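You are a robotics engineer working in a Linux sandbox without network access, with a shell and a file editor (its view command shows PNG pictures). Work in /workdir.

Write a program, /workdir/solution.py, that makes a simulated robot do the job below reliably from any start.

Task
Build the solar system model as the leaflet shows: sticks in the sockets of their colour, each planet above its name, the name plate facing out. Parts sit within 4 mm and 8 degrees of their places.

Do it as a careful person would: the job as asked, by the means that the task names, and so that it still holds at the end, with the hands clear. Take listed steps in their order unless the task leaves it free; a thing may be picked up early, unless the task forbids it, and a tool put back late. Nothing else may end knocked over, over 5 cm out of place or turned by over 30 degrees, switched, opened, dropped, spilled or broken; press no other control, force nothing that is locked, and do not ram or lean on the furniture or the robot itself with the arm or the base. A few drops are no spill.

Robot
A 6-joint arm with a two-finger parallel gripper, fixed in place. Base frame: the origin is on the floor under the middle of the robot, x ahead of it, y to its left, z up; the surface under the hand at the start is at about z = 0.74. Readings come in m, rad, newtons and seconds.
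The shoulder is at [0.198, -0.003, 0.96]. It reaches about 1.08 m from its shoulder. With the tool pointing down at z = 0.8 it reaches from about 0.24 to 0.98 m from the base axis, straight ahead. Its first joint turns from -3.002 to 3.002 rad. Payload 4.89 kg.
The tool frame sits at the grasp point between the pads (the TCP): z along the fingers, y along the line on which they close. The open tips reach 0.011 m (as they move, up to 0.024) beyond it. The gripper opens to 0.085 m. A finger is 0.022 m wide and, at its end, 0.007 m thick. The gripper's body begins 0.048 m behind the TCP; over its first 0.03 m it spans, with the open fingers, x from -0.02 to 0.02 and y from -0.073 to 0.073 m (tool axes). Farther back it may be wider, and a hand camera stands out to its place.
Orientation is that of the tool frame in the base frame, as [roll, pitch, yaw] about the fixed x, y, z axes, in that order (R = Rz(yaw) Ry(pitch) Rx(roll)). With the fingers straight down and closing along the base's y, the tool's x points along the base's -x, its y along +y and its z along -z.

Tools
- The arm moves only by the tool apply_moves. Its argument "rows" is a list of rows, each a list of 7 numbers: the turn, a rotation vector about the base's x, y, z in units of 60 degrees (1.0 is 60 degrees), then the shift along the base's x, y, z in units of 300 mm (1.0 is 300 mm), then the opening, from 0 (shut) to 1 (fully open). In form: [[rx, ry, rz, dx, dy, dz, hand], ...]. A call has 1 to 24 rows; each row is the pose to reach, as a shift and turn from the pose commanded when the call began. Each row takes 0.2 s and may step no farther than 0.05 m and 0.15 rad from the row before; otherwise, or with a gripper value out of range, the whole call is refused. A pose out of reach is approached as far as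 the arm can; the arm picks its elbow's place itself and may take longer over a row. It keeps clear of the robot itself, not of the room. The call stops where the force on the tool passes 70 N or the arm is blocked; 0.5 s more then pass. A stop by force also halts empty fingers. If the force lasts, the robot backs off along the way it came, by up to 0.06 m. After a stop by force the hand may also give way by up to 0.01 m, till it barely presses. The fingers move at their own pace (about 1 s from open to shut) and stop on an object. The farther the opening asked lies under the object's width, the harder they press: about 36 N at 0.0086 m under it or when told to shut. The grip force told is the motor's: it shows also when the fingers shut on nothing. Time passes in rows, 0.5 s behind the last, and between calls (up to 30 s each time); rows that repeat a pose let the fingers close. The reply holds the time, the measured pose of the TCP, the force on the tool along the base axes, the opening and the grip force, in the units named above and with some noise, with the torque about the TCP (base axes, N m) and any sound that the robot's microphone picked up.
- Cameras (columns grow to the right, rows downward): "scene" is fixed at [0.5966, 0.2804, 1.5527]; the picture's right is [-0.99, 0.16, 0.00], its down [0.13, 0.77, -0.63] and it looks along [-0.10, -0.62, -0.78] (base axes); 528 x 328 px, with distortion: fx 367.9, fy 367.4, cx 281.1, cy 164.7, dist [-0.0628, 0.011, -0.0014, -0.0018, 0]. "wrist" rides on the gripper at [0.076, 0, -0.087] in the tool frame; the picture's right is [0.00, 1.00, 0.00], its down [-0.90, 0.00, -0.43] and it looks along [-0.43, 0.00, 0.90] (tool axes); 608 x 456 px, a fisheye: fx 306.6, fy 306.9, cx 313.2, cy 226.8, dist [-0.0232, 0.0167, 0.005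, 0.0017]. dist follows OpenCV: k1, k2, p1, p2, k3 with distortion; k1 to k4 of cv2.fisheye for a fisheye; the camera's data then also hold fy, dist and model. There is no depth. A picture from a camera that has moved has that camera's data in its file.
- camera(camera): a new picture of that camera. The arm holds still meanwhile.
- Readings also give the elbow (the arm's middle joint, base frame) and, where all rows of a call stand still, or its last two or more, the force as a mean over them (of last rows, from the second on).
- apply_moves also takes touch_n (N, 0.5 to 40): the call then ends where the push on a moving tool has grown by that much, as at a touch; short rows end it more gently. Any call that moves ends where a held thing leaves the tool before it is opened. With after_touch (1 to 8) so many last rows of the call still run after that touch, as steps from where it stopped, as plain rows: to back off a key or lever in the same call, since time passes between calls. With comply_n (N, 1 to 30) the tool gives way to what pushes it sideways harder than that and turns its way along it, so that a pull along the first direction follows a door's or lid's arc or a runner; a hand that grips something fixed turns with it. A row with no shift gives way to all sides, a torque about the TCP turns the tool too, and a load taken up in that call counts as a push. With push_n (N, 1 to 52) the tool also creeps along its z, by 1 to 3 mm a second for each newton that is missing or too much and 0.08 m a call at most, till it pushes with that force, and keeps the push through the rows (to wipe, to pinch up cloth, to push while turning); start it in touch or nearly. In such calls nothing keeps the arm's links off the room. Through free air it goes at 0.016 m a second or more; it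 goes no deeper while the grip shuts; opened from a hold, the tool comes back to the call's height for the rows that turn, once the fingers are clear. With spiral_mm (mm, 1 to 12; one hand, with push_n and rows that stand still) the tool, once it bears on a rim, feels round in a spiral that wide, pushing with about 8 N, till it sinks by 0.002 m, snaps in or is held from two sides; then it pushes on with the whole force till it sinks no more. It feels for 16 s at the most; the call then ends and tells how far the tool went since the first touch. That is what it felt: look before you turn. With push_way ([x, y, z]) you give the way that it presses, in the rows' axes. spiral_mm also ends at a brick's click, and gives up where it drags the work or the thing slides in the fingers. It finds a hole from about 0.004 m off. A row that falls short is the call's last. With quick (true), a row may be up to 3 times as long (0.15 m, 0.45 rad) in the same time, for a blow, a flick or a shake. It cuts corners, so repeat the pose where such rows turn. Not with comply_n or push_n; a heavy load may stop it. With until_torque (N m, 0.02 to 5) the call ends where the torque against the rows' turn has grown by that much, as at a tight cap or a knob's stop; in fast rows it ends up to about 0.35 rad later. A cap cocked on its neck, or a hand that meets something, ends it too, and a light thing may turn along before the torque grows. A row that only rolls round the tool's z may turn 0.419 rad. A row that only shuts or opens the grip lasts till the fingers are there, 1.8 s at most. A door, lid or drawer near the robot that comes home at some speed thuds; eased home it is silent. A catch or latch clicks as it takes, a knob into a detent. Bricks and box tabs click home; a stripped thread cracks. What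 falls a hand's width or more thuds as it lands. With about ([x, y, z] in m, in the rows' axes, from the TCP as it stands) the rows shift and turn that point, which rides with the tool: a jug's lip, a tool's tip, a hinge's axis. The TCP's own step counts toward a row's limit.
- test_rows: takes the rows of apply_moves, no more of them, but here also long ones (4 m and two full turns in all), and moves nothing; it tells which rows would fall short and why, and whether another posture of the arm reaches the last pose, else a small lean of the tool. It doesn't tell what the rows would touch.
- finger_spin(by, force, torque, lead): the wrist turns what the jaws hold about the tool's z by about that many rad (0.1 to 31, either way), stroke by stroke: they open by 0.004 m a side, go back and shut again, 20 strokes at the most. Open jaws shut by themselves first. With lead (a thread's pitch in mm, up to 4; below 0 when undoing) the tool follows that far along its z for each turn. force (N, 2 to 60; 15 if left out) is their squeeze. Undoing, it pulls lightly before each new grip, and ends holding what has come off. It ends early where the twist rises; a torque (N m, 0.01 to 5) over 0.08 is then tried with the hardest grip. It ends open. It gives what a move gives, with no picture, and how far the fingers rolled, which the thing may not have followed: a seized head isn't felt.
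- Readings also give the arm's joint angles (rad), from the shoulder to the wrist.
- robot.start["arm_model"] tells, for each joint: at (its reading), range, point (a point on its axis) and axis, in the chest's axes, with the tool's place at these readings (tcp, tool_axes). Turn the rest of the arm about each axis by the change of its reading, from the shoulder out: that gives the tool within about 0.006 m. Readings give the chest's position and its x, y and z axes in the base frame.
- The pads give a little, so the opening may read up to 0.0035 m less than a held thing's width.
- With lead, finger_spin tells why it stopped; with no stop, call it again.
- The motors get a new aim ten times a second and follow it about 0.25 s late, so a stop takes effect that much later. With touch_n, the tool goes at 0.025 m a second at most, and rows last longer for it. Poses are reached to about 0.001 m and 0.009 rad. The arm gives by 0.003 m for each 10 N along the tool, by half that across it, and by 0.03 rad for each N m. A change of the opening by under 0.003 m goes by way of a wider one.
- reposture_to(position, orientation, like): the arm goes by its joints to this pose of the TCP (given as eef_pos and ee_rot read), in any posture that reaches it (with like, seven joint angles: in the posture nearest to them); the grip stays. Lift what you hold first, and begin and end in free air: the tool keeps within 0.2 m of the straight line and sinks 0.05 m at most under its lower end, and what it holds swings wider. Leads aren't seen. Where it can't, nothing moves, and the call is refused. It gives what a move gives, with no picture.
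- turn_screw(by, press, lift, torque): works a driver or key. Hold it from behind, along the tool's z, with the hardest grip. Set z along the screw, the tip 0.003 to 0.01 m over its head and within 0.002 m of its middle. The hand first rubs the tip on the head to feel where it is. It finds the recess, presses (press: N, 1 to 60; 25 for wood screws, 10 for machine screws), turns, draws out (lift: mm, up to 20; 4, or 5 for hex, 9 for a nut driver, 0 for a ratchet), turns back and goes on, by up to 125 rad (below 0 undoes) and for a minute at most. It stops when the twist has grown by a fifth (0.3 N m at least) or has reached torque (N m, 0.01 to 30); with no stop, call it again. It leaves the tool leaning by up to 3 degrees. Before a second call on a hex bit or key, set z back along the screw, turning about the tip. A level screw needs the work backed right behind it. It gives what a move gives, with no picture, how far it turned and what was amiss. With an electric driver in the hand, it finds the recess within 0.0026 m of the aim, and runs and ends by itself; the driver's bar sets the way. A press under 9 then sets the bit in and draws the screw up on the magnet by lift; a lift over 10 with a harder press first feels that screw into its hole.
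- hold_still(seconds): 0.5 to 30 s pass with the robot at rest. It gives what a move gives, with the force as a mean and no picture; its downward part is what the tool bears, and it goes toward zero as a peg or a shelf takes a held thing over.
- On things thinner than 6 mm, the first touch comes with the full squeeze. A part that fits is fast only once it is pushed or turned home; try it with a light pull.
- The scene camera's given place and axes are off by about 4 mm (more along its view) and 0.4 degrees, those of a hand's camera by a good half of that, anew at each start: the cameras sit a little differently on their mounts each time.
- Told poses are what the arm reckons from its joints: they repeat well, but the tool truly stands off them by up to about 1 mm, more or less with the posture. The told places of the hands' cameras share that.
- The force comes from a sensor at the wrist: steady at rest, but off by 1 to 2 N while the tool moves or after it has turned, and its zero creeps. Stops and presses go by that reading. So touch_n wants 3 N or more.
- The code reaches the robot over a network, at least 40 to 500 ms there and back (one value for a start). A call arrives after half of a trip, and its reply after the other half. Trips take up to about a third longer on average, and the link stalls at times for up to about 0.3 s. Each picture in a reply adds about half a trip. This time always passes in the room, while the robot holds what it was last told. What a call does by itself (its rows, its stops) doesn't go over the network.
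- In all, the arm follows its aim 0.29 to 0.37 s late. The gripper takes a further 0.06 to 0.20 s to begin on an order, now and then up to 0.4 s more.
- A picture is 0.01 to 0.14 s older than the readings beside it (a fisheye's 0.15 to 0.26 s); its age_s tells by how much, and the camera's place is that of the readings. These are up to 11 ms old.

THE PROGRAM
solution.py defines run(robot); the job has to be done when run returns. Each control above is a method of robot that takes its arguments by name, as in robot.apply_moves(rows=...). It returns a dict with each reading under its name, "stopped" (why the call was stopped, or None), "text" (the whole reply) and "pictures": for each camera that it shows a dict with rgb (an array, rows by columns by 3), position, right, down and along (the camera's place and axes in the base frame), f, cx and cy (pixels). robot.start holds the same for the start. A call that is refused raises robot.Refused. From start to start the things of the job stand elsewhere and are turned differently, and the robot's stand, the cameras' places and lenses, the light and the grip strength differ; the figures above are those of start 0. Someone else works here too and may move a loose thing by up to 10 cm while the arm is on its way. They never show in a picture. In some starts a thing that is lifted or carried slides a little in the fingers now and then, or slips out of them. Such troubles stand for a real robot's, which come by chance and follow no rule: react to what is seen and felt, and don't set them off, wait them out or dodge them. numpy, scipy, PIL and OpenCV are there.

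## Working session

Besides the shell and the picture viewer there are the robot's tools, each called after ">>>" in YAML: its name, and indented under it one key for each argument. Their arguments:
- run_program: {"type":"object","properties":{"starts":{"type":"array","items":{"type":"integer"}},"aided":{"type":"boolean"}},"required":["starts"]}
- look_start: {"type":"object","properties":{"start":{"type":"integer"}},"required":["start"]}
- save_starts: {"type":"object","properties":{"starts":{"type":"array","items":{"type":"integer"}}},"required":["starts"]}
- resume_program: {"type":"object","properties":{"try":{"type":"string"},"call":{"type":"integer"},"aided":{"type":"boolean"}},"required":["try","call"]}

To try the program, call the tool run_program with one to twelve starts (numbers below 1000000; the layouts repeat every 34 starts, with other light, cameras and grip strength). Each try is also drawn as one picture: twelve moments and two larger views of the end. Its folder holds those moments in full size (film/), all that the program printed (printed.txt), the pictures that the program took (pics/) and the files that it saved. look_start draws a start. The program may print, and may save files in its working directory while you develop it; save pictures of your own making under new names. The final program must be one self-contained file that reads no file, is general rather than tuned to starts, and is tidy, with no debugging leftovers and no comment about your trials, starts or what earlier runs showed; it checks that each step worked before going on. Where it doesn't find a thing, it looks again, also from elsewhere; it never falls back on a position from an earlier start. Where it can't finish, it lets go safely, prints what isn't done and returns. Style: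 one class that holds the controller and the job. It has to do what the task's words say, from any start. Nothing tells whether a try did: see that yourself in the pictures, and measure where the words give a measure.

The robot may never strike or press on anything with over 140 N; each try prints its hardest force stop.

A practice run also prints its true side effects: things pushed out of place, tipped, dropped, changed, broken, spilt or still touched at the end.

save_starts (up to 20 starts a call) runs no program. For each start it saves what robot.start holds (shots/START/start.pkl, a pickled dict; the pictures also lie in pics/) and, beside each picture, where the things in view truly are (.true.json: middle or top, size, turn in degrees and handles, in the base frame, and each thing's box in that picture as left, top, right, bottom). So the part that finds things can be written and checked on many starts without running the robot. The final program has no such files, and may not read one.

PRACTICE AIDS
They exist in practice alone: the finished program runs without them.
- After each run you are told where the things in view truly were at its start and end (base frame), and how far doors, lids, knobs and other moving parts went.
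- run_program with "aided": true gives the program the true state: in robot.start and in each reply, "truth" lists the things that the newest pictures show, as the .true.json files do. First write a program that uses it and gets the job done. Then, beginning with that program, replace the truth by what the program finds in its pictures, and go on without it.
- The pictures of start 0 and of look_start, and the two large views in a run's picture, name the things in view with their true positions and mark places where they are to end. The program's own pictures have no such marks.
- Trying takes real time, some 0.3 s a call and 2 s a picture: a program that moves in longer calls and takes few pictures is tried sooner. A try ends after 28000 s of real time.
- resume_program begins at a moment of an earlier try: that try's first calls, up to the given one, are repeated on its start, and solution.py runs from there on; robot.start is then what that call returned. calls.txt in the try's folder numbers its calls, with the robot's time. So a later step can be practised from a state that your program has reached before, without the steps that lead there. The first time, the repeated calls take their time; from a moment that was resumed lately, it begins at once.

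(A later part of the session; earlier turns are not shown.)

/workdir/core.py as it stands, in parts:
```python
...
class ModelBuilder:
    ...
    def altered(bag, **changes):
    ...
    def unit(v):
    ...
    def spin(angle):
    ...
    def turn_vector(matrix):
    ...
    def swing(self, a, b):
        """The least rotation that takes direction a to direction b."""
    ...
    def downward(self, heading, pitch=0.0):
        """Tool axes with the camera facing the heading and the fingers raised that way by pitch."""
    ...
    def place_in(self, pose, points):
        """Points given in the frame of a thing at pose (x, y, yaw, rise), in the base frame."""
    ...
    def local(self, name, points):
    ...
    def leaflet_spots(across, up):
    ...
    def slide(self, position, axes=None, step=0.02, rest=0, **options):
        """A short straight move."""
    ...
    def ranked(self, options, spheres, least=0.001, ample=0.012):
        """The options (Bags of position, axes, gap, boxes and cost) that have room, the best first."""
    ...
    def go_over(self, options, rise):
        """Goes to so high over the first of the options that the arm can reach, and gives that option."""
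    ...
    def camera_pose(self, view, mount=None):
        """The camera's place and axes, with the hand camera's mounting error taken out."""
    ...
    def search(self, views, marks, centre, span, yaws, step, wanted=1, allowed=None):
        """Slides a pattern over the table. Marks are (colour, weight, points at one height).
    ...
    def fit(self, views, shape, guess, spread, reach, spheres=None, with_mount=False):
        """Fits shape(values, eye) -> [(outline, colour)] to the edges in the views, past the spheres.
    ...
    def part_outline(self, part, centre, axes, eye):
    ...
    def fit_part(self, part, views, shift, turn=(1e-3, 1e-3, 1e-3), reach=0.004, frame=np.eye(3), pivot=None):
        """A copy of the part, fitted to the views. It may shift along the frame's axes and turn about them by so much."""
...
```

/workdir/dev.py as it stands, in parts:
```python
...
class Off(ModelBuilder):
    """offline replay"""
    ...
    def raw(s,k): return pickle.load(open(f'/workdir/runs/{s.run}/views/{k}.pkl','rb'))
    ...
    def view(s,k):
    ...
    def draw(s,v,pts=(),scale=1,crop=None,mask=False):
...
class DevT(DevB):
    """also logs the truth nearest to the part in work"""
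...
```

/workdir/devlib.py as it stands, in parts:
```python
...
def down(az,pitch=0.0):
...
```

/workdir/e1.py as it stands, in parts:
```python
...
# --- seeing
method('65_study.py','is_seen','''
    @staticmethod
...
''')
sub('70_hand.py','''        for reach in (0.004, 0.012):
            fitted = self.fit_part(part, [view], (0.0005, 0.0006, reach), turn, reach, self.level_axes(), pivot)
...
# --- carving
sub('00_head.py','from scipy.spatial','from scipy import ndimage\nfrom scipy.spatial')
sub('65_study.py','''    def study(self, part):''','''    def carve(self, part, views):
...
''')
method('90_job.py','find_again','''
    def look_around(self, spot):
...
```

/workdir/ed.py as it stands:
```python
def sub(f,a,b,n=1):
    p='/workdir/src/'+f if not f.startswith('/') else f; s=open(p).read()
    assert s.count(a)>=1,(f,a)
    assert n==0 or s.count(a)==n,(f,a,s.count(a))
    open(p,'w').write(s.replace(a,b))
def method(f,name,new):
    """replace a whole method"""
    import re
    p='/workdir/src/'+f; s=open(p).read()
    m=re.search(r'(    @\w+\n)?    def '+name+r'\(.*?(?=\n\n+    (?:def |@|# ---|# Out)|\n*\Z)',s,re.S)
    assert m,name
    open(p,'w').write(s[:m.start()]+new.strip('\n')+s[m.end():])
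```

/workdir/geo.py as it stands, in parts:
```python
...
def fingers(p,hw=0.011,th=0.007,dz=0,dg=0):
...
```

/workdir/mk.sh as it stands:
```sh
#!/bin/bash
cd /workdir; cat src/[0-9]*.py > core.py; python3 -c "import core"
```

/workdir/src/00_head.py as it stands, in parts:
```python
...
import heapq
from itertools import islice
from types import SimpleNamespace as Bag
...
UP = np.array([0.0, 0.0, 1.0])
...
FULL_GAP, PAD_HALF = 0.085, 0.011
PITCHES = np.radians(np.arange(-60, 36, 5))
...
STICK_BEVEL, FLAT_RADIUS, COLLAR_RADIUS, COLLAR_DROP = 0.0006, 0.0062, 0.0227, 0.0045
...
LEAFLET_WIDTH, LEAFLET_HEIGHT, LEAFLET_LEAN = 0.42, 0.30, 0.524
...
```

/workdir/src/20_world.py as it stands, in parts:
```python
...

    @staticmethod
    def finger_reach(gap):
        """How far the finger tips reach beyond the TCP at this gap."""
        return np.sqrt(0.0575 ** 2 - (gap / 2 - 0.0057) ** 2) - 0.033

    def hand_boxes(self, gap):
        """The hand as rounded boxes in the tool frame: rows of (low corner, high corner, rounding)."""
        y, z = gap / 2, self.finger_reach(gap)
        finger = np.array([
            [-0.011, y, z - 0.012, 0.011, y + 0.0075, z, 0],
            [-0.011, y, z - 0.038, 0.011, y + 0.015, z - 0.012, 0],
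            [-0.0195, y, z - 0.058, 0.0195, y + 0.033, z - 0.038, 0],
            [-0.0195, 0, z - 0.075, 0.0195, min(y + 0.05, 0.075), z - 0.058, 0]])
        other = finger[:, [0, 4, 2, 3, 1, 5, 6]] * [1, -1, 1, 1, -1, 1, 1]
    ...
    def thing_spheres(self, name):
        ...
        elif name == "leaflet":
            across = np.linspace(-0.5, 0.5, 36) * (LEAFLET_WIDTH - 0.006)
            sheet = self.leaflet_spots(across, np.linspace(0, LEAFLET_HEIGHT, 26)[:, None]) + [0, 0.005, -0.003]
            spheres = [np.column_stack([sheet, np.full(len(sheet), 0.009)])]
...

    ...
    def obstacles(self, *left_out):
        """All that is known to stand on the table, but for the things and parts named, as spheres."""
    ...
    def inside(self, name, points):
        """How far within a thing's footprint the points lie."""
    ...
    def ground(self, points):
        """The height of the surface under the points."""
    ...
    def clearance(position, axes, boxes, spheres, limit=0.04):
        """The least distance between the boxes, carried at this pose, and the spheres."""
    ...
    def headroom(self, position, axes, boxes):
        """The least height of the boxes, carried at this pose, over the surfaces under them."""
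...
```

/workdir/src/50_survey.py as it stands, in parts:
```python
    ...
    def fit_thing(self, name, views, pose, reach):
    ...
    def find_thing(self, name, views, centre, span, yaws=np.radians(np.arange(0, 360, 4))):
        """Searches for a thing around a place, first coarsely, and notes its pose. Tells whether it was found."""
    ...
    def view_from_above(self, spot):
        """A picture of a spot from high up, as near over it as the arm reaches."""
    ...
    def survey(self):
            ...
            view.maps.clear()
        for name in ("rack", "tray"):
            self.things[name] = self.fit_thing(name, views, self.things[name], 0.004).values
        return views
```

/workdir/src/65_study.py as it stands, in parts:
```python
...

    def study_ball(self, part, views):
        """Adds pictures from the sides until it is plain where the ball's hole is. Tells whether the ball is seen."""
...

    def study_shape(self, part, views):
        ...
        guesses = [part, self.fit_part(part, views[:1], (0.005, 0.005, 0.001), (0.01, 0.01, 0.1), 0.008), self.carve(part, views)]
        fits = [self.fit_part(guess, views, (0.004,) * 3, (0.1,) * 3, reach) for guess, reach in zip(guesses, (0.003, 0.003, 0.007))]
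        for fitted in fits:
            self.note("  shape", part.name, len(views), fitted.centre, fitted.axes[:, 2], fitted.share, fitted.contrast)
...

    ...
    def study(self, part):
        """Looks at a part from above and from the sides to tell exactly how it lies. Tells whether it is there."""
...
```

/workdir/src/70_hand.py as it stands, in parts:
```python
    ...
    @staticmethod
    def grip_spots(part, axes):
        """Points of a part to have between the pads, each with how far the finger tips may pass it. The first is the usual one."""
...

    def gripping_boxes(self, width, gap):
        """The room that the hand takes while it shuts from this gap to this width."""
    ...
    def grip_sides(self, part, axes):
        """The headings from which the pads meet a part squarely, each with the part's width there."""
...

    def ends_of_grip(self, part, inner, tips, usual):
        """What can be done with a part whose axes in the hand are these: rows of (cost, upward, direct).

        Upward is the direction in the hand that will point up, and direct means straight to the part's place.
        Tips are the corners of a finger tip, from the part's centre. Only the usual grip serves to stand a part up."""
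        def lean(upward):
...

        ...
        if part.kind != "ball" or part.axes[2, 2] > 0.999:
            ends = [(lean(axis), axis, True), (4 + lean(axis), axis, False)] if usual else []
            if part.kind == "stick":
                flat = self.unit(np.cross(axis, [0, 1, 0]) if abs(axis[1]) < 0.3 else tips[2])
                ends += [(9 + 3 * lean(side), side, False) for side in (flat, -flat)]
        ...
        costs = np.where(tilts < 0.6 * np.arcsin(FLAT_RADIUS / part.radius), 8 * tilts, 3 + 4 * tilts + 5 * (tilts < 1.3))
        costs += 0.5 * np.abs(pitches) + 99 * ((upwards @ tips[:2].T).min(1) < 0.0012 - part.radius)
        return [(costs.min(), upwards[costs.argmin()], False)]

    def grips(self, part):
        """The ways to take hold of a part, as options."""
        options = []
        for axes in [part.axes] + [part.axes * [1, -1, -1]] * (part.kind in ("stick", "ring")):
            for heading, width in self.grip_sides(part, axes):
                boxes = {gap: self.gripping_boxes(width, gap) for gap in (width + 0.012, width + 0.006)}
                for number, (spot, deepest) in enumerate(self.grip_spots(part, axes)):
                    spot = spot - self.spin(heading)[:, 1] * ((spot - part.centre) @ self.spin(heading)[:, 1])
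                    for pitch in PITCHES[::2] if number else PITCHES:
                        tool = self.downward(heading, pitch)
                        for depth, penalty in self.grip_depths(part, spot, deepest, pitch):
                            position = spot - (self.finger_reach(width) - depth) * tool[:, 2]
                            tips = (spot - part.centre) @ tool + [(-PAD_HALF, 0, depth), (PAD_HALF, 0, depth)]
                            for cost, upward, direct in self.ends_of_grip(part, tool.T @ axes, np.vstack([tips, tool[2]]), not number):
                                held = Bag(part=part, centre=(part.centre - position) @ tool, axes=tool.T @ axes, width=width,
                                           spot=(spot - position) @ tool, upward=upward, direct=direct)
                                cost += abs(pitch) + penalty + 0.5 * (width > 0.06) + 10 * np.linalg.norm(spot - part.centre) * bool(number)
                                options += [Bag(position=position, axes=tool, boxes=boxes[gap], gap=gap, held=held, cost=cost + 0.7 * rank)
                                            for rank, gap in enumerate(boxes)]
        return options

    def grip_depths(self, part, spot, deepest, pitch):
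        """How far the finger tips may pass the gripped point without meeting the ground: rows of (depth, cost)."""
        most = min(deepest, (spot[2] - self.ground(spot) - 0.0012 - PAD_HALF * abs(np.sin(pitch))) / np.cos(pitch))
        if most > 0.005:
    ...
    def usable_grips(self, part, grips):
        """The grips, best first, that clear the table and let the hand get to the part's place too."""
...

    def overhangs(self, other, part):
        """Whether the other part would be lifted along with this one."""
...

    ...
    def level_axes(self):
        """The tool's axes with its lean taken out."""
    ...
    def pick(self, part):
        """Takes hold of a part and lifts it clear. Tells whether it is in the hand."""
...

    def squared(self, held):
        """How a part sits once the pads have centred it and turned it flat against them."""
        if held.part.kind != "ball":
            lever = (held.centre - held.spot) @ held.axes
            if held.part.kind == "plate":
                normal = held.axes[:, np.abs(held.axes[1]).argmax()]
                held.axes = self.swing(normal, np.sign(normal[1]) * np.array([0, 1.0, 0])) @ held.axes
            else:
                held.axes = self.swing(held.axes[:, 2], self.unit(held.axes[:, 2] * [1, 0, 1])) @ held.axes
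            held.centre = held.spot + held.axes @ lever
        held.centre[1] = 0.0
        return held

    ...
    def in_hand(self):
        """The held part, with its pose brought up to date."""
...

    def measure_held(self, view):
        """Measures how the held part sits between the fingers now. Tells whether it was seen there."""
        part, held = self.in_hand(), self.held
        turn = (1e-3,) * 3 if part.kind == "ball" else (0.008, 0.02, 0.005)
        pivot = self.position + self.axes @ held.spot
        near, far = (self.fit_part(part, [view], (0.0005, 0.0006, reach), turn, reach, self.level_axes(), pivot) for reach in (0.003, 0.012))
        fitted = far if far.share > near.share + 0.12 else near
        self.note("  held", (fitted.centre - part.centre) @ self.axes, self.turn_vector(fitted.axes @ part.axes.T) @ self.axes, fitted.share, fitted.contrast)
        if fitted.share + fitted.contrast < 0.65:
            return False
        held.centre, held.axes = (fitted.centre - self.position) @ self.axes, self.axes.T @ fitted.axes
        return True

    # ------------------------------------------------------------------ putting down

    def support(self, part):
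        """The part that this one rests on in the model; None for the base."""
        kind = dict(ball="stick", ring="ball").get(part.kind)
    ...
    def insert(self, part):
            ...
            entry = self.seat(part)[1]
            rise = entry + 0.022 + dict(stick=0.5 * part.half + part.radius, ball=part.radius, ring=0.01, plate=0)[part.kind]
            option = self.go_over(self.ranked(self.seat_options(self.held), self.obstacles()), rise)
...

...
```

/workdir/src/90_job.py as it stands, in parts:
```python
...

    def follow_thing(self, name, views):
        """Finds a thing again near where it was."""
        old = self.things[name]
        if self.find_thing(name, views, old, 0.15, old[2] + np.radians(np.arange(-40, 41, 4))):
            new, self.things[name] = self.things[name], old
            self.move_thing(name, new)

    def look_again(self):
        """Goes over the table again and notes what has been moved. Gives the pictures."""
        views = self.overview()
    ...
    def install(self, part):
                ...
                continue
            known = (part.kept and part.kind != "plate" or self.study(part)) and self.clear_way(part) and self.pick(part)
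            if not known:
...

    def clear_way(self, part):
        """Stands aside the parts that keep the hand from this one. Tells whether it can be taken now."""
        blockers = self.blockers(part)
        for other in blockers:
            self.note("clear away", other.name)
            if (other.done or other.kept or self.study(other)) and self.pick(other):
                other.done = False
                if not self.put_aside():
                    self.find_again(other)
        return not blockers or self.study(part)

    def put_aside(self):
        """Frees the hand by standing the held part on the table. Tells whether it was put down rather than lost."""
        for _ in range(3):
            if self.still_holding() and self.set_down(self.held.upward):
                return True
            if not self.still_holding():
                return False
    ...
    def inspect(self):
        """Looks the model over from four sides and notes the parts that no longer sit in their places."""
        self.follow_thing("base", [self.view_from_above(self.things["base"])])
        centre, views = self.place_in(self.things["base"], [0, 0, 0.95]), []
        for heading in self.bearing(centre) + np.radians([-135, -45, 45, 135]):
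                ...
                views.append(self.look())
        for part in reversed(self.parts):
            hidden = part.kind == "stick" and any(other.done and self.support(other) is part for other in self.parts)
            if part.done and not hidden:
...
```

View /workdir/v/a.png

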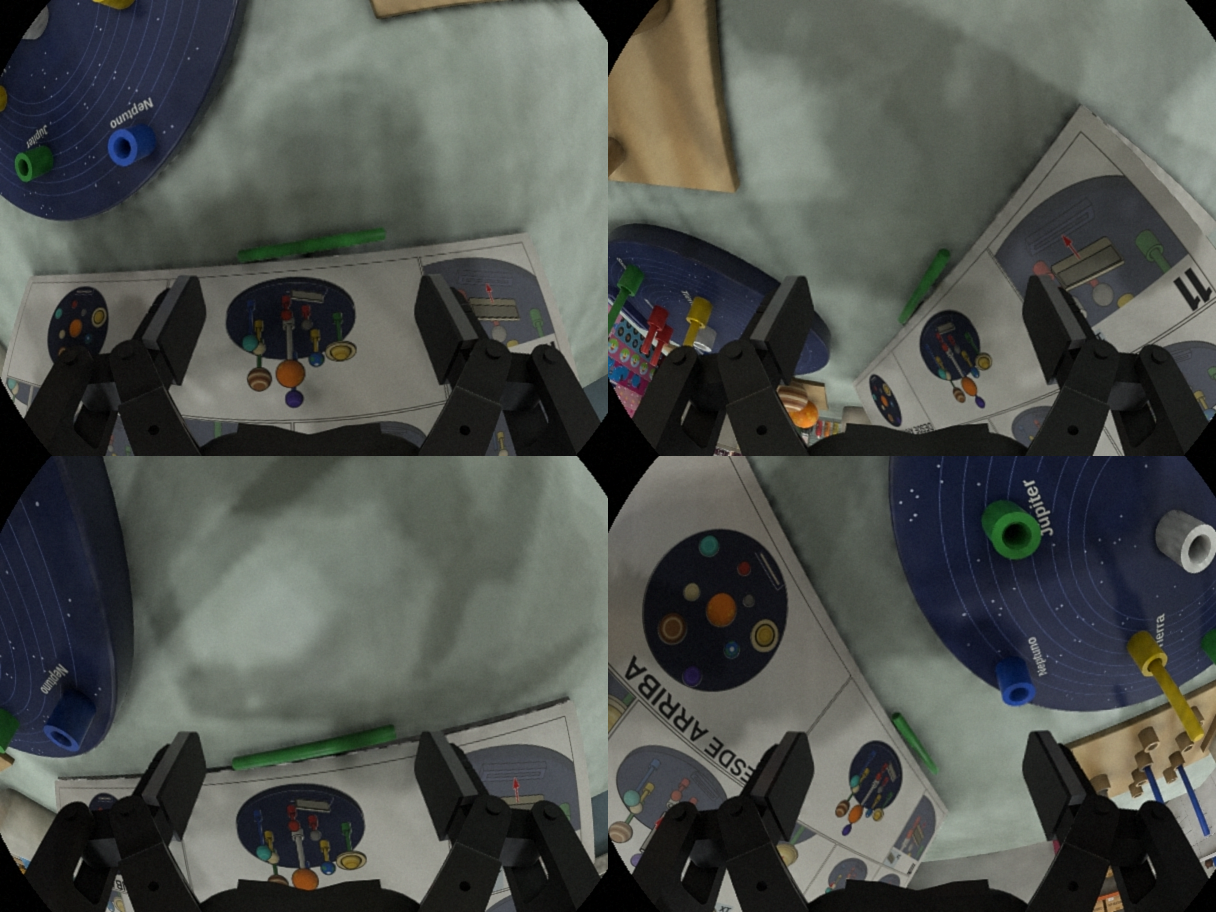

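```bash
cd /workdir && cat > e2.py <<'EOF'
from ed import *
method('70_hand.py','grip_spots','''
    @staticmethod
    def grip_spots(part, axes):
        """Points of a part to have between the pads: rows of (point, how far the tips may pass it, whether it is near the top)."""
        along, _, axis = axes.T
        if part.kind == "stick":
            downs = [0.015] + [0.009, 0.003, *np.arange(0.023, part.half + 0.004, 0.008)] * int(abs(axis[2]) < 0.9)
            return [(part.centre + (part.half - down) * axis, min(0.018, 2 * part.half - 0.04), 0.005 < down < 0.02) for down in downs]
        if part.kind == "plate":
            others = [(part.centre + shift * along, 0.005, False) for shift in (0, 0.022, -0.022)]
            return [(part.centre + (part.half - 0.007) * axis, 0.005, True)] + others
        return [(part.centre - COLLAR_DROP * axis * (part.name == "Saturn"), 0.012 if part.kind == "ball" else 0.006, True)]
''')
method('70_hand.py','grips','''
    def grips(self, part):
        """The ways to take hold of a part, as options."""
        options = []
        for axes in [part.axes] + [part.axes * [1, -1, -1]] * (part.kind in ("stick", "ring")):
            for heading, width in self.grip_sides(part, axes):
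                boxes = {gap: self.gripping_boxes(width, gap) for gap in (width + 0.012, width + 0.006)}
                across = self.spin(heading)[:, 1]
                for number, (spot, deepest, near_top) in enumerate(self.grip_spots(part, axes)):
                    spot = spot - across * ((spot - part.centre) @ across)
                    extra = 0.5 * (width > 0.06) + bool(number) * (0.3 + 10 * np.linalg.norm(spot - part.centre))
                    for pitch in PITCHES if near_top else PITCHES[::2]:
                        tool = self.downward(heading, pitch)
                        for aside, depth, penalty in self.pad_spots(part, spot, deepest, pitch):
                            position = spot - tool @ [aside, 0, self.finger_reach(width) - depth]
                            tips = (spot - part.centre) @ tool + [(edge - aside, 0, depth) for edge in (-PAD_HALF, PAD_HALF)]
                            for cost, upward, direct in self.ends_of_grip(part, tool, tool.T @ axes, tips, near_top):
                                held = Bag(part=part, centre=(part.centre - position) @ tool, axes=tool.T @ axes, width=width,
                                           spot=(spot - position) @ tool, upward=upward, direct=direct)
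                                cost += abs(pitch) + penalty + extra
                                options += [Bag(position=position, axes=tool, boxes=boxes[gap], gap=gap, held=held, cost=cost + 0.7 * rank)
                                            for rank, gap in enumerate(boxes)]
        return options
''')
method('70_hand.py','grip_depths','''
    def pad_spots(self, part, spot, deepest, pitch):
        """Where on the pads a point can be taken with the tips above the ground: rows of (from the middle, from the tip, cost)."""
        height, slope = spot[2] - self.ground(spot) - 0.0012, abs(np.sin(pitch)) + 1e-9
        from_edge = PAD_HALF if part.kind == "ball" else np.clip(height / (2 * slope), 0, PAD_HALF)
        aside, most = np.sign(pitch) * (PAD_HALF - from_edge), min(deepest, (height - from_edge * slope) / np.cos(pitch))
        if most > 0.005:
            return [(aside, most, 0.0), (aside, 0.004, 0.8)] + [(aside, (most + 0.004) / 2, 0.3)] * int(most > 0.01)
        return [(aside, most, 0.0)] if most > 0.0035 or part.kind != "ball" else []
''')
sub('70_hand.py','def ends_of_grip(self, part, inner, tips, usual):','def ends_of_grip(self, part, tool, inner, tips, near_top):')
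sub('70_hand.py','Only the usual grip serves to stand a part up.','Only a grip near the top can stand a part up.')
sub('70_hand.py','False)] if usual else []','False)] if near_top else []')
sub('70_hand.py','< 0.3 else tips[2])','< 0.3 else tool[2])')
sub('70_hand.py','upwards @ tips[:2].T','upwards @ tips.T')
method('70_hand.py','squared','''
    def squared(self, held):
        """How a part sits once the pads have centred it and turned it flat against them."""
        if held.part.kind != "ball":
            lever, axis = (held.centre - held.spot) @ held.axes, held.axes[:, 2]
            if held.part.kind == "plate" or abs(axis[1]) > 0.7:
                axis = held.axes[:, np.abs(held.axes[1]).argmax()]
            held.axes = self.swing(axis, self.unit(axis * ([0, 1, 0] if abs(axis[1]) > 0.7 else [1, 0, 1]))) @ held.axes
            held.centre = held.spot + held.axes @ lever
        held.centre[1] = 0.0
        return held
''')
method('70_hand.py','measure_held','''
    def measure_held(self, view):
        """Measures how the held part sits between the fingers now; it may have slid down. Tells whether it was seen there."""
        part, held, fits = self.in_hand(), self.held, []
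        turn = (1e-3,) * 3 if part.kind == "ball" else (0.008, 0.02, 0.005)
        pivot = self.position + self.axes @ held.spot
        for slid in (0, 0.006, 0.012, 0.018, 0.024, -0.006):
            guess = self.altered(part, centre=part.centre - slid * UP)
            fitted = self.fit_part(guess, [view], (0.0005, 0.0006, 0.003), turn, 0.004, self.level_axes(), pivot)
            fits.append((fitted.share + fitted.contrast - 0.12 * bool(slid), fitted))
        fitted = max(fits, key=lambda fit: fit[0])[1]
        self.note("  held", (fitted.centre - part.centre) @ self.axes, self.turn_vector(fitted.axes @ part.axes.T) @ self.axes, fitted.share, fitted.contrast)
        if fitted.share + fitted.contrast < 0.65:
            return False
        held.centre, held.axes = (fitted.centre - self.position) @ self.axes, self.axes.T @ fitted.axes
        return True
''')
sub('70_hand.py','''    def overhangs(self, other, part):''','''    def strokes(self, part, spheres):
        """Pushes on the end of a lying stick that bring it more into the open: rows of (gain, end, direction of the stick, stroke)."""
        around = spheres[spheres[:, 2] + spheres[:, 3] > part.centre[2]]

        def room(a, b):
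            return (np.linalg.norm(np.linspace(a, b, 12)[:, None, :2] - around[:, :2], axis=2) - around[:, 3]).min(1)

        strokes = []
        for axis in (part.axes[:, 2], -part.axes[:, 2]):
            end, far, along = part.centre - part.half * axis, part.centre + part.half * axis, self.unit(axis * [1, 1, 0])
            before = room(end, far)
            for angle, length in product((-0.6, -0.3, 0, 0.3, 0.6), (0.025, 0.04, 0.06)):
                stroke = length * self.spin(angle) @ along
                new_far = end + along * (stroke @ along + np.sqrt(4 * part.half ** 2 - (length * np.sin(angle)) ** 2))
                after = room(end + stroke, new_far)
                free = min(after.min(), room(far, new_far).min()) > min(before.min(), part.radius) - 0.003
                if free and self.inside("table", np.array([end + stroke, new_far])).min() > 0.03:
                    strokes.append((min(after.max(), 0.05) - before.max(), end, along, stroke))
        return [stroke for stroke in strokes if stroke[0] > 0.008]

    def nudge(self, part):
        """Pushes a lying stick into the open with the shut fingers. Tells whether there was a way to."""
        spheres, boxes, options = self.obstacles(part.name), self.hand_boxes(0), []
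        for gain, end, along, stroke in self.strokes(part, spheres) if part.kind == "stick" and abs(part.axes[2, 2]) < 0.3 else []:
            for quarter, share in product(range(4), (-1, -0.5, 0, 0.5, 1)):
                axes = self.downward(np.arctan2(along[1], along[0]) + quarter * np.pi / 2)
                deep, wide = (0.0075, PAD_HALF) if quarter % 2 else (PAD_HALF, 0.0075)
                position = end - (deep + 0.005) * along + share * (wide - 0.001) * np.cross(UP, along)
                position[2] = max(self.ground(end) + 0.002, end[2] - part.radius) + self.finger_reach(0)
                way = np.linspace(position, position + stroke, 7)
                if all(self.clearance(spot, axes, boxes, spheres) > 0.001 and self.headroom(spot, axes, boxes) > 0.001 for spot in way):
                    options.append(Bag(position=position, axes=axes, gap=0, boxes=boxes, cost=abs(share) - 200 * gain, stroke=stroke))
        option = self.go_over(self.ranked(options, spheres, ample=0.003), 0.03)
        if option is None:
            return False
        self.note("nudge", part.name, option.position, option.stroke, option.room)
        if self.slide(option.position, step=0.004, rest=1, touch_n=4):
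            self.slide(option.position + option.stroke, step=0.003, touch_n=4)
            part.centre = part.centre + 0.7 * (self.position - option.position)
            self.slide(self.position - 0.003 * self.unit(option.stroke))
        self.slide(self.position + 0.03 * UP, step=0.008)
        return True

    def overhangs(self, other, part):''')
sub('00_head.py','from itertools import islice','from itertools import islice, product')
method('90_job.py','clear_way','''
    def clear_way(self, part):
        """Makes room for the hand: pushes a lying stick into the open or stands other parts aside. Tells whether it is still seen."""
        for _ in range(3):
            if any(self.usable_grips(part, self.grips(part))) or not self.nudge(part):
                break
            if not self.study(part):
                return False
        blockers = self.blockers(part)
        for other in blockers:
            self.note("clear away", other.name)
            if (other.done or other.kept or self.study(other)) and self.pick(other):
                other.done = False
                if not self.put_aside():
                    self.find_again(other)
        return not blockers or self.study(part)
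''')
sub('65_study.py','''        fits = [self.fit_part(guess, views, (0.004,) * 3, (0.1,) * 3, reach) for guess, reach in zip(guesses, (0.003, 0.003, 0.007))]
''','''        fits = [self.fit_part(self.footed(guess), views, (0.004,) * 3, (0.1,) * 3, reach)
                for guess, reach in zip(guesses, (0.003, 0.003, 0.007))]
''')
sub('65_study.py','''    def study_ball(self''','''    def footed(self, part):
        """A steep stick, slid along itself until its foot is on the ground; any other part as it is."""
        axis = part.axes[:, 2] * np.sign(part.axes[2, 2])
        if part.kind != "stick" or axis[2] < 0.8:
            return part
        foot = part.centre - part.half * axis
        return self.altered(part, centre=part.centre - axis * (foot[2] - self.ground(foot) - 0.001) / axis[2])

    def study_ball(self''')
method('90_job.py','follow_thing','''
    def follow_thing(self, name, views):
        """Looks for a thing near where it was, and notes its new pose if it has moved."""
        old = self.things[name]
        if self.find_thing(name, views, old, 0.15, old[2] + np.radians(np.arange(-40, 41, 4))):
            new, self.things[name] = self.things[name], old
            if np.linalg.norm((new - old)[:3] * [1, 1, 0.1]) > 0.002:
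                self.move_thing(name, new)
''')
sub('90_job.py','''        self.follow_thing("base", [self.view_from_above(self.things["base"])])
''','')
sub('90_job.py','''        for part in reversed(self.parts):
            hidden''','''        self.follow_thing("base", views or [self.view_from_above(centre)])
        for part in reversed(self.parts):
            hidden''')
sub('50_survey.py','''for name in ("rack", "tray"):
            self.things[name] = self.fit''','''for name in ("rack", "tray", "leaflet"):
            self.things[name] = self.fit''')
sub('20_world.py','''            across = np.linspace(-0.5, 0.5, 36) * (LEAFLET_WIDTH - 0.006)
            sheet = self.leaflet_spots(across, np.linspace(0, LEAFLET_HEIGHT, 26)[:, None]) + [0, 0.005, -0.003]''','''            across = np.linspace(-0.5, 0.5, 44) * (LEAFLET_WIDTH - 0.006)
            sheet = self.leaflet_spots(across, np.linspace(0, LEAFLET_HEIGHT, 32)[:, None]) + [0, 0.007, -0.003]''')
EOF
python3 e2.py && ./mk.sh && cat > t14.py <<'EOF'
from dev import *
import time
o=Off('019_start46',95)
views=[o.view(k) for k in (92,93,94,95)]
print(o.things['leaflet'], o.fit_thing('leaflet',views,o.things['leaflet'],0.004), o.fit_thing('leaflet',[o.view(k) for k in range(87,92)],o.things['leaflet'],0.004))
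o.things['leaflet']=o.fit_thing('leaflet',[o.view(k) for k in range(87,92)],o.things['leaflet'],0.004).values
p=[p for p in o.parts if p.name=='green stick of Jupiter'][0]
p.centre=np.array([0.779,-0.3844,0.7441]); p.axes=o.swing(UP,o.unit([0.7643,0.6449,0]))
print(o.local('leaflet',[p.centre+s*p.half*p.axes[:,2] for s in (1,-1)]))
t=time.time(); print(any(o.usable_grips(p,o.grips(p))),time.time()-t)
for s in o.strokes(p,o.obstacles(p.name)): print(s)
def go(options,rise):
    for _,op in zip(range(4),options): print(op.position,op.stroke,op.room,op.cost,op.axes[:,0])
o.go_over=go
t=time.time(); o.nudge(p); print(time.time()-t)
for y in (0.004,0.01,0.02,0.03):
  p.centre=o.place_in(o.things['leaflet'],[-0.1,-y,0.744]); p.axes=o.swing(UP,o.spin(o.things['leaflet'][2])[:,0]); print(y,any(o.usable_grips(p,o.grips(p)))); o.nudge(p)
o=Off('019_start46',81); v=o.view(81); o.measure_held(v)
EOF
python3 t14.py
```

```text
[ 0.7331 -0.4229  3.7734  0.0003] namespace(values=array([ 0.7394, -0.4239,  3.773 ,  0.0005]), share=np.float64(0.6817807721662091), contrast=np.float64(0.6055103175946184)) namespace(values=array([ 0.737 , -0.4227,  3.774 ,  0.0005]), share=np.float64(0.7325799768933883), contrast=np.float64(0.6217070345838482))
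[[-0.1014 -0.0091  0.7436]
 [-0.0116 -0.003   0.7436]]
False 1.7184624671936035
(np.float64(0.008583568159785131), array([ 0.7446, -0.4134,  0.7441]), array([0.7643, 0.6449, 0.    ]), array([0.0216, 0.0337, 0.    ]))
(np.float64(0.015793017507701977), array([ 0.7446, -0.4134,  0.7441]), array([0.7643, 0.6449, 0.    ]), array([0.0324, 0.0505, 0.    ]))
(np.float64(0.009458044402942596), array([ 0.7446, -0.4134,  0.7441]), array([0.7643, 0.6449, 0.    ]), array([0.0067, 0.0241, 0.    ]))
(np.float64(0.018634412449288228), array([ 0.7446, -0.4134,  0.7441]), array([0.7643, 0.6449, 0.    ]), array([0.0107, 0.0386, 0.    ]))
(np.float64(0.03119005367927985), array([ 0.7446, -0.4134,  0.7441]), array([0.7643, 0.6449, 0.    ]), array([0.016 , 0.0578, 0.    ]))
(np.float64(0.012739821674493628), array([ 0.8134, -0.3554,  0.7441]), array([-0.7643, -0.6449, -0.    ]), array([-0.0249, -0.0025,  0.    ]))
(np.float64(0.020526326136936432), array([ 0.8134, -0.3554,  0.7441]), array([-0.7643, -0.6449, -0.    ]), array([-0.0398, -0.004 ,  0.    ]))
(np.float64(0.030526813053221066), array([ 0.8134, -0.3554,  0.7441]), array([-0.7643, -0.6449, -0.    ]), array([-0.0597, -0.006 ,  0.    ]))
(np.float64(0.009177399015257924), array([ 0.8134, -0.3554,  0.7441]), array([-0.7643, -0.6449, -0.    ]), array([-0.0368, -0.0156,  0.    ]))
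[ 0.8165 -0.3397  0.7662] [-0.0597 -0.006   0.    ] 0.006754246412317073 -5.105362610644213 [-0.6449  0.7643  0.    ]
[ 0.8197 -0.3435  0.7662] [-0.0597 -0.006   0.    ] 0.001758212071138682 -5.605362610644213 [-0.6449  0.7643  0.    ]
[ 0.8165 -0.3397  0.7662] [-0.0398 -0.004   0.    ] 0.006754246412317073 -3.105265227387286 [-0.6449  0.7643  0.    ]
[ 0.8197 -0.3435  0.7662] [-0.0398 -0.004   0.    ] 0.001758212071138682 -3.605265227387286 [-0.6449  0.7643  0.    ]
0.3654897212982178
0.004 False
[ 0.8558 -0.3183  0.7662] [-0.06   -0.0019  0.    ] 0.0010134274624508683 -5.638800328566894 [-0.5911  0.8066  0.    ]
[ 0.763  -0.3863  0.7662] [0.0199 0.0566 0.    ] 0.0010134274624508648 -5.629089590523341 [-0.5911  0.8066  0.    ]
[ 0.763  -0.3863  0.7662] [0.0133 0.0377 0.    ] 0.0010134274624508648 -3.37976764167903 [-0.5911  0.8066  0.    ]
[ 0.8558 -0.3183  0.7662] [-0.04   -0.0013  0.    ] 0.0010134274624508683 -3.349154638496734 [-0.5911  0.8066  0.    ]
0.01 False
[ 0.8552 -0.3175  0.7662] [-0.06   -0.0019  0.    ] 0.0020122082047995243 -6.193089782543936 [-0.5911  0.8066  0.    ]
[ 0.7624 -0.3855  0.7662] [0.0199 0.0566 0.    ] 0.0020122082047995243 -6.184517674430035 [-0.5911  0.8066  0.    ]
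[ 0.8522 -0.3134  0.7662] [-0.06   -0.0019  0.    ] 0.007008395595613058 -5.693089782543936 [-0.5911  0.8066  0.    ]
[ 0.7595 -0.3814  0.7662] [0.0199 0.0566 0.    ] 0.007008395595613054 -5.684517674430035 [-0.5911  0.8066  0.    ]
0.02 False
[ 0.8522 -0.3134  0.7662] [-0.06   -0.0019  0.    ] 0.007008395595623091 -6.32734466456266 [-0.5911  0.8066  0.    ]
[ 0.7595 -0.3814  0.7662] [0.0199 0.0566 0.    ] 0.007008395595623088 -6.32734466456266 [-0.5911  0.8066  0.    ]
[ 0.8493 -0.3094  0.7662] [-0.06   -0.0019  0.    ] 0.01200639734808791 -5.82734466456266 [-0.5911  0.8066  0.    ]
[ 0.7565 -0.3774  0.7662] [0.0199 0.0566 0.    ] 0.01200639734808791 -5.82734466456266 [-0.5911  0.8066  0.    ]
0.03 False
[ 0.8463 -0.3054  0.7662] [-0.04   -0.0013  0.    ] 0.017005167362390945 -4.346815685863478 [-0.5911  0.8066  0.    ]
[ 0.8463 -0.3054  0.7662] [-0.06   -0.0019  0.    ] 0.017005167362390945 -4.346815685863478 [-0.5911  0.8066  0.    ]
[ 0.7536 -0.3734  0.7662] [0.0133 0.0377 0.    ] 0.017005167362390945 -4.346815685863478 [-0.5911  0.8066  0.    ]
[ 0.7536 -0.3734  0.7662] [0.0199 0.0566 0.    ] 0.017005167362390945 -4.346815685863478 [-0.5911  0.8066  0.    ]
  held [0.0005 0.0004 0.0046] [-0.0027  0.0088  0.    ] 0.5846 0.5488
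```

```bash
cd /workdir && cat > t14.py <<'EOF'
from dev import *
import vw
o=Off('019_start46',81); v=o.view(81); part=o.in_hand(); ims=[]
pivot=o.position+o.axes@o.held.spot
for slid in (0, 0.006, 0.012, 0.018, 0.024, -0.006):
    g=o.altered(part,centre=part.centre-slid*UP)
    f=o.fit_part(g,[v],(0.0005,0.0006,0.003),(0.008,0.02,0.005),0.004,o.level_axes(),pivot)
    print(slid,f.centre,f.share,f.contrast)
    if slid in(0,0.018): ims.append(o.draw(v,[o.part_outline(f,f.centre,f.axes,o.camera_pose(v)[0])],3,(part.centre,600)))
vw.grid(ims,2)
EOF
python3 t14.py
```

```text
0 [ 0.5854 -0.2356  0.8673] 0.5845940618804006 0.548814280297048
0.006 [ 0.5857 -0.236   0.8641] 0.6269336202565361 0.5620713332846743
0.012 [ 0.5859 -0.2362  0.8631] 0.6206363299313713 0.5722417234739785
0.018 [ 0.5856 -0.2354  0.8532] 0.5897435897435898 0.5157710057265388
0.024 [ 0.5867 -0.2359  0.8456] 0.6550221795385535 0.521943767809055
-0.006 [ 0.5855 -0.2359  0.8824] 0.5185185185185185 0.4801923011168751
```

View /workdir/v/a.png

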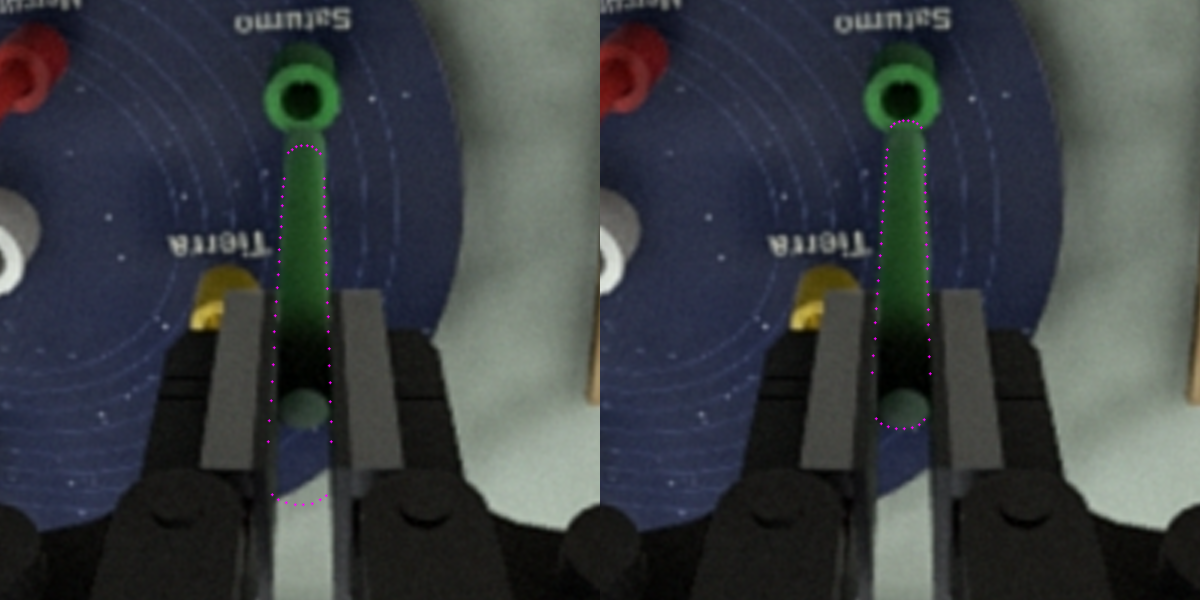

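```bash
cd /workdir && cat > t15.py <<'EOF'
from dev import *
import glob,vw
def held_sets(kind):
    out=[]
    for f in sorted(glob.glob('runs/01[4-9]_*/log.txt')+glob.glob('runs/0[2-9]*/log.txt')):
        L=open(f).read().split('\n')
        for i,l in enumerate(L):
            m=re.search(r'v(\d+)\]   held ',l)
            if m:
                t=re.search(r'v%s\]\s+truth .*?\[(.*?)\]'%m.group(1),L[i-1])
                o=Off(f.split('/')[1]); d=o.raw(int(m.group(1)))
                if d['held'].part.kind==kind: out.append((f.split('/')[1],int(m.group(1)),np.array(t.group(1).split(),float) if t else None))
    return out
if __name__=='__main__':
    S=held_sets('stick'); print(len(S)); pickle.dump(S,open('v/heldsticks.pkl','wb')); ims=[]
    for run,k,t in S[::max(1,len(S)//30)][:32]:
        o=Off(run,k); v=o.view(k); p=o.in_hand()
        im=o.draw(v,[],1.5,(p.centre+0.6*p.half*UP,400))[:,130:280].copy(); ims.append(im)
    vw.grid(ims,11)
EOF
python3 t15.py
```

```text
46
```

View /workdir/v/a.png

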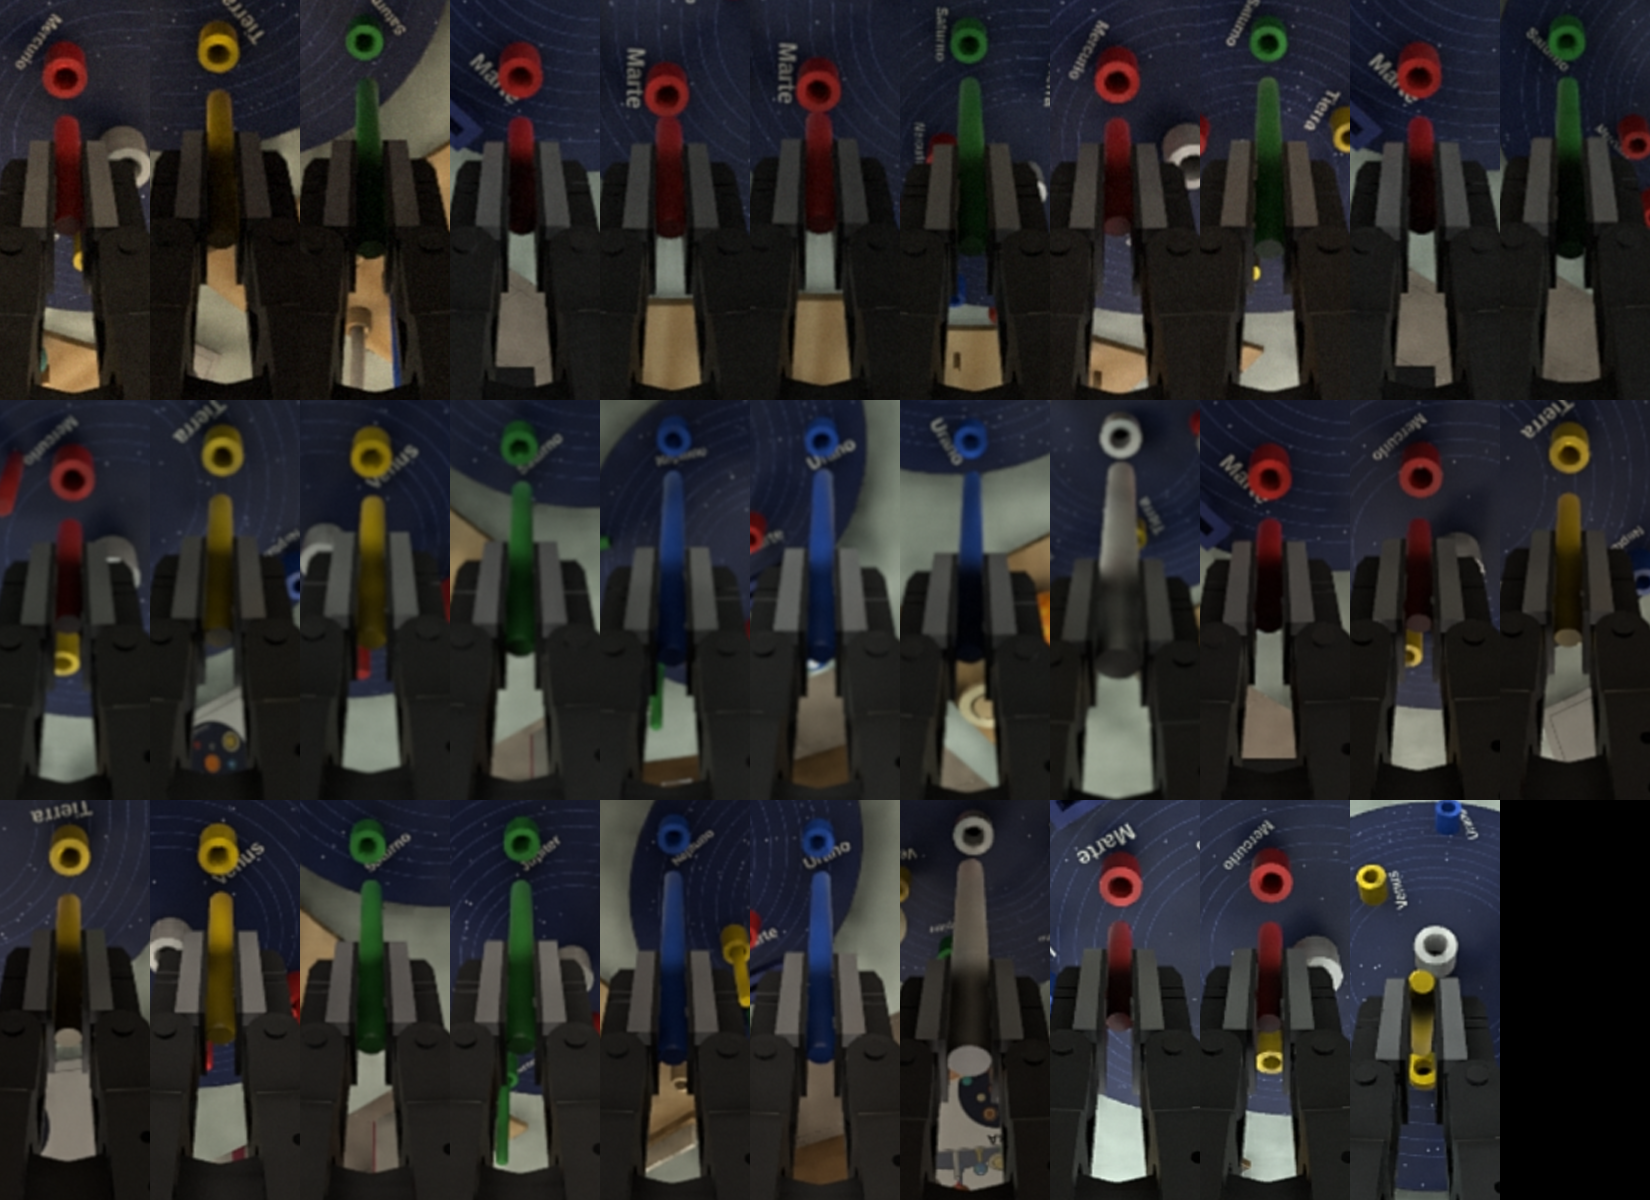

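```bash
cd /workdir && cat > e2.py <<'EOF'
from ed import *
sub('70_hand.py','dict(stick=0.5 * part.half + part.radius,','dict(stick=0.018 + 0.5 * part.half + part.radius,')
EOF
python3 e2.py && ./mk.sh && cat > devsol.py <<'EOF'
import sys; sys.path.insert(0,'/workdir')
from dev import *
def run(robot):
    rng=np.random.default_rng(int(robot.start['pictures']['scene']['rgb'].sum()))
    names=["Mercury","Venus","Jupiter","Uranus","ring","white stick of Sun","Sun","name plate"]
    DevT(robot).go(cap=3000, partcap=600, stop=False, drops={n:[rng.uniform(0.02,0.14)] for n in names})
EOF
cp devsol.py solution.py
```

```text
(no output)
```

>>> run_program:
  starts: [47,50]
  aided: true

```text
start 47: the program ran to its end; ended at 2454 s after 1462 calls; force stops 0; side effects: none; picture: runs/020_start47/film.png
truly, at the start (base frame, m): starry model base middle [0.58, -0.297, 0.759], turned -135.0 degrees; red stick middle [0.718, -0.084, 0.773], turned -129.0 degrees; grey planet middle [0.306, -0.647, 0.75], turned -118.0 degrees; yellow stick middle [0.792, -0.08, 0.783], turned -129.0 degrees; cream planet middle [0.276, -0.525, 0.761], turned -44.0 degrees; yellow stick middle [0.781, -0.006, 0.783], turned -129.0 degrees; blue planet middle [0.391, -0.429, 0.762], turned -25.0 degrees; red stick middle [0.73, -0.157, 0.773], turned -129.0 degrees; red planet middle [0.449, -0.517, 0.759], turned 168.0 degrees; green stick middle [0.824, -0.041, 0.793], turned -129.0 degrees; brown planet middle [0.491, -0.613, 0.763], turned -49.0 degrees; planet ring middle [0.277, -0.412, 0.758], turned -135.0 degrees; green stick middle [0.687, -0.123, 0.793], turned -129.0 degrees; yellow planet middle [0.561, -0.525, 0.758], turned 134.0 degrees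; blue stick middle [0.749, -0.045, 0.803], turned -129.0 degrees; teal planet middle [0.485, -0.484, 0.765], turned 39.0 degrees
truly, at the end (base frame, m): starry model base middle [0.58, -0.297, 0.759], turned -135.0 degrees; red stick middle [0.506, -0.267, 0.783], turned -129.0 degrees; yellow stick middle [0.556, -0.354, 0.793], turned -129.0 degrees; cream planet middle [0.556, -0.354, 0.829], turned -52.0 degrees; yellow stick middle [0.644, -0.27, 0.793], turned -154.0 degrees; blue planet middle [0.645, -0.27, 0.83], turned -23.0 degrees; red stick middle [0.56, -0.247, 0.783], turned -114.0 degrees; red planet middle [0.506, -0.266, 0.807], turned 168.0 degrees; green stick middle [0.615, -0.38, 0.803], turned -129.0 degrees; brown planet middle [0.615, -0.379, 0.859], turned 114.0 degrees; planet ring middle [0.537, -0.265, 0.78], turned -42.0 degrees; green stick middle [0.618, -0.206, 0.803], turned -129.0 degrees; yellow planet middle [0.618, -0.206, 0.854], turned 129.0 degrees; blue stick middle [0.688, -0.342, 0.813], turned -143.0 degrees; teal planet middle [0.48, -0.338, 0.873], turned 30.0 degrees; blue stick middle [0.48, -0.338, 0.813], turned -142.0 degrees
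ABORT part cap

start 50: the program ran to its end; ended at 8 s after 9 calls; force stops 0; side effects: none; picture: runs/020_start50/film.png
truly, at the start (base frame, m): starry model base middle [0.602, -0.223, 0.759], turned -134.0 degrees; red stick middle [0.732, -0.016, 0.773], turned -132.0 degrees; grey planet middle [0.297, -0.437, 0.758], turned -171.0 degrees; yellow stick middle [0.807, -0.016, 0.783], turned -132.0 degrees; cream planet middle [0.484, -0.423, 0.761], turned 151.0 degrees; yellow stick middle [0.799, 0.058, 0.783], turned -132.0 degrees; blue planet middle [0.258, -0.524, 0.754], turned 155.0 degrees; red stick middle [0.74, -0.09, 0.773], turned -132.0 degrees; red planet middle [0.236, -0.462, 0.759], turned -113.0 degrees; green stick middle [0.84, 0.021, 0.793], turned -132.0 degrees; brown planet middle [0.339, -0.532, 0.771], turned 122.0 degrees; planet ring middle [0.277, -0.341, 0.758], turned -135.0 degrees; green stick middle [0.699, -0.053, 0.793], turned -132.0 degrees; yellow planet middle [0.289, -0.592, 0.758], turned 5.0 degrees; blue stick middle [0.766, 0.021, 0.803], turned -132.0 degrees; teal planet middle [0.375, -0.291, 0.765], turned -77.0 degrees
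truly, at the end (base frame, m): starry model base middle [0.602, -0.223, 0.759], turned -134.0 degrees; red stick middle [0.732, -0.016, 0.773], turned -132.0 degrees; grey planet middle [0.297, -0.437, 0.758], turned -171.0 degrees; yellow stick middle [0.807, -0.016, 0.783], turned -132.0 degrees; cream planet middle [0.484, -0.423, 0.761], turned 151.0 degrees; yellow stick middle [0.799, 0.058, 0.783], turned -132.0 degrees; blue planet middle [0.258, -0.524, 0.754], turned 155.0 degrees; red stick middle [0.74, -0.09, 0.773], turned -132.0 degrees; red planet middle [0.236, -0.462, 0.759], turned -113.0 degrees; green stick middle [0.84, 0.021, 0.793], turned -132.0 degrees; brown planet middle [0.339, -0.532, 0.771], turned 122.0 degrees; planet ring middle [0.277, -0.341, 0.758], turned -135.0 degrees; green stick middle [0.699, -0.053, 0.793], turned -132.0 degrees; yellow planet middle [0.289, -0.592, 0.758], turned 5.0 degrees; blue stick middle [0.766, 0.021, 0.803], turned -132.0 degrees; teal planet middle [0.375, -0.291, 0.765], turned -77.0 degrees
Stopped: the kit was not found on the table
Not done: the whole model
```

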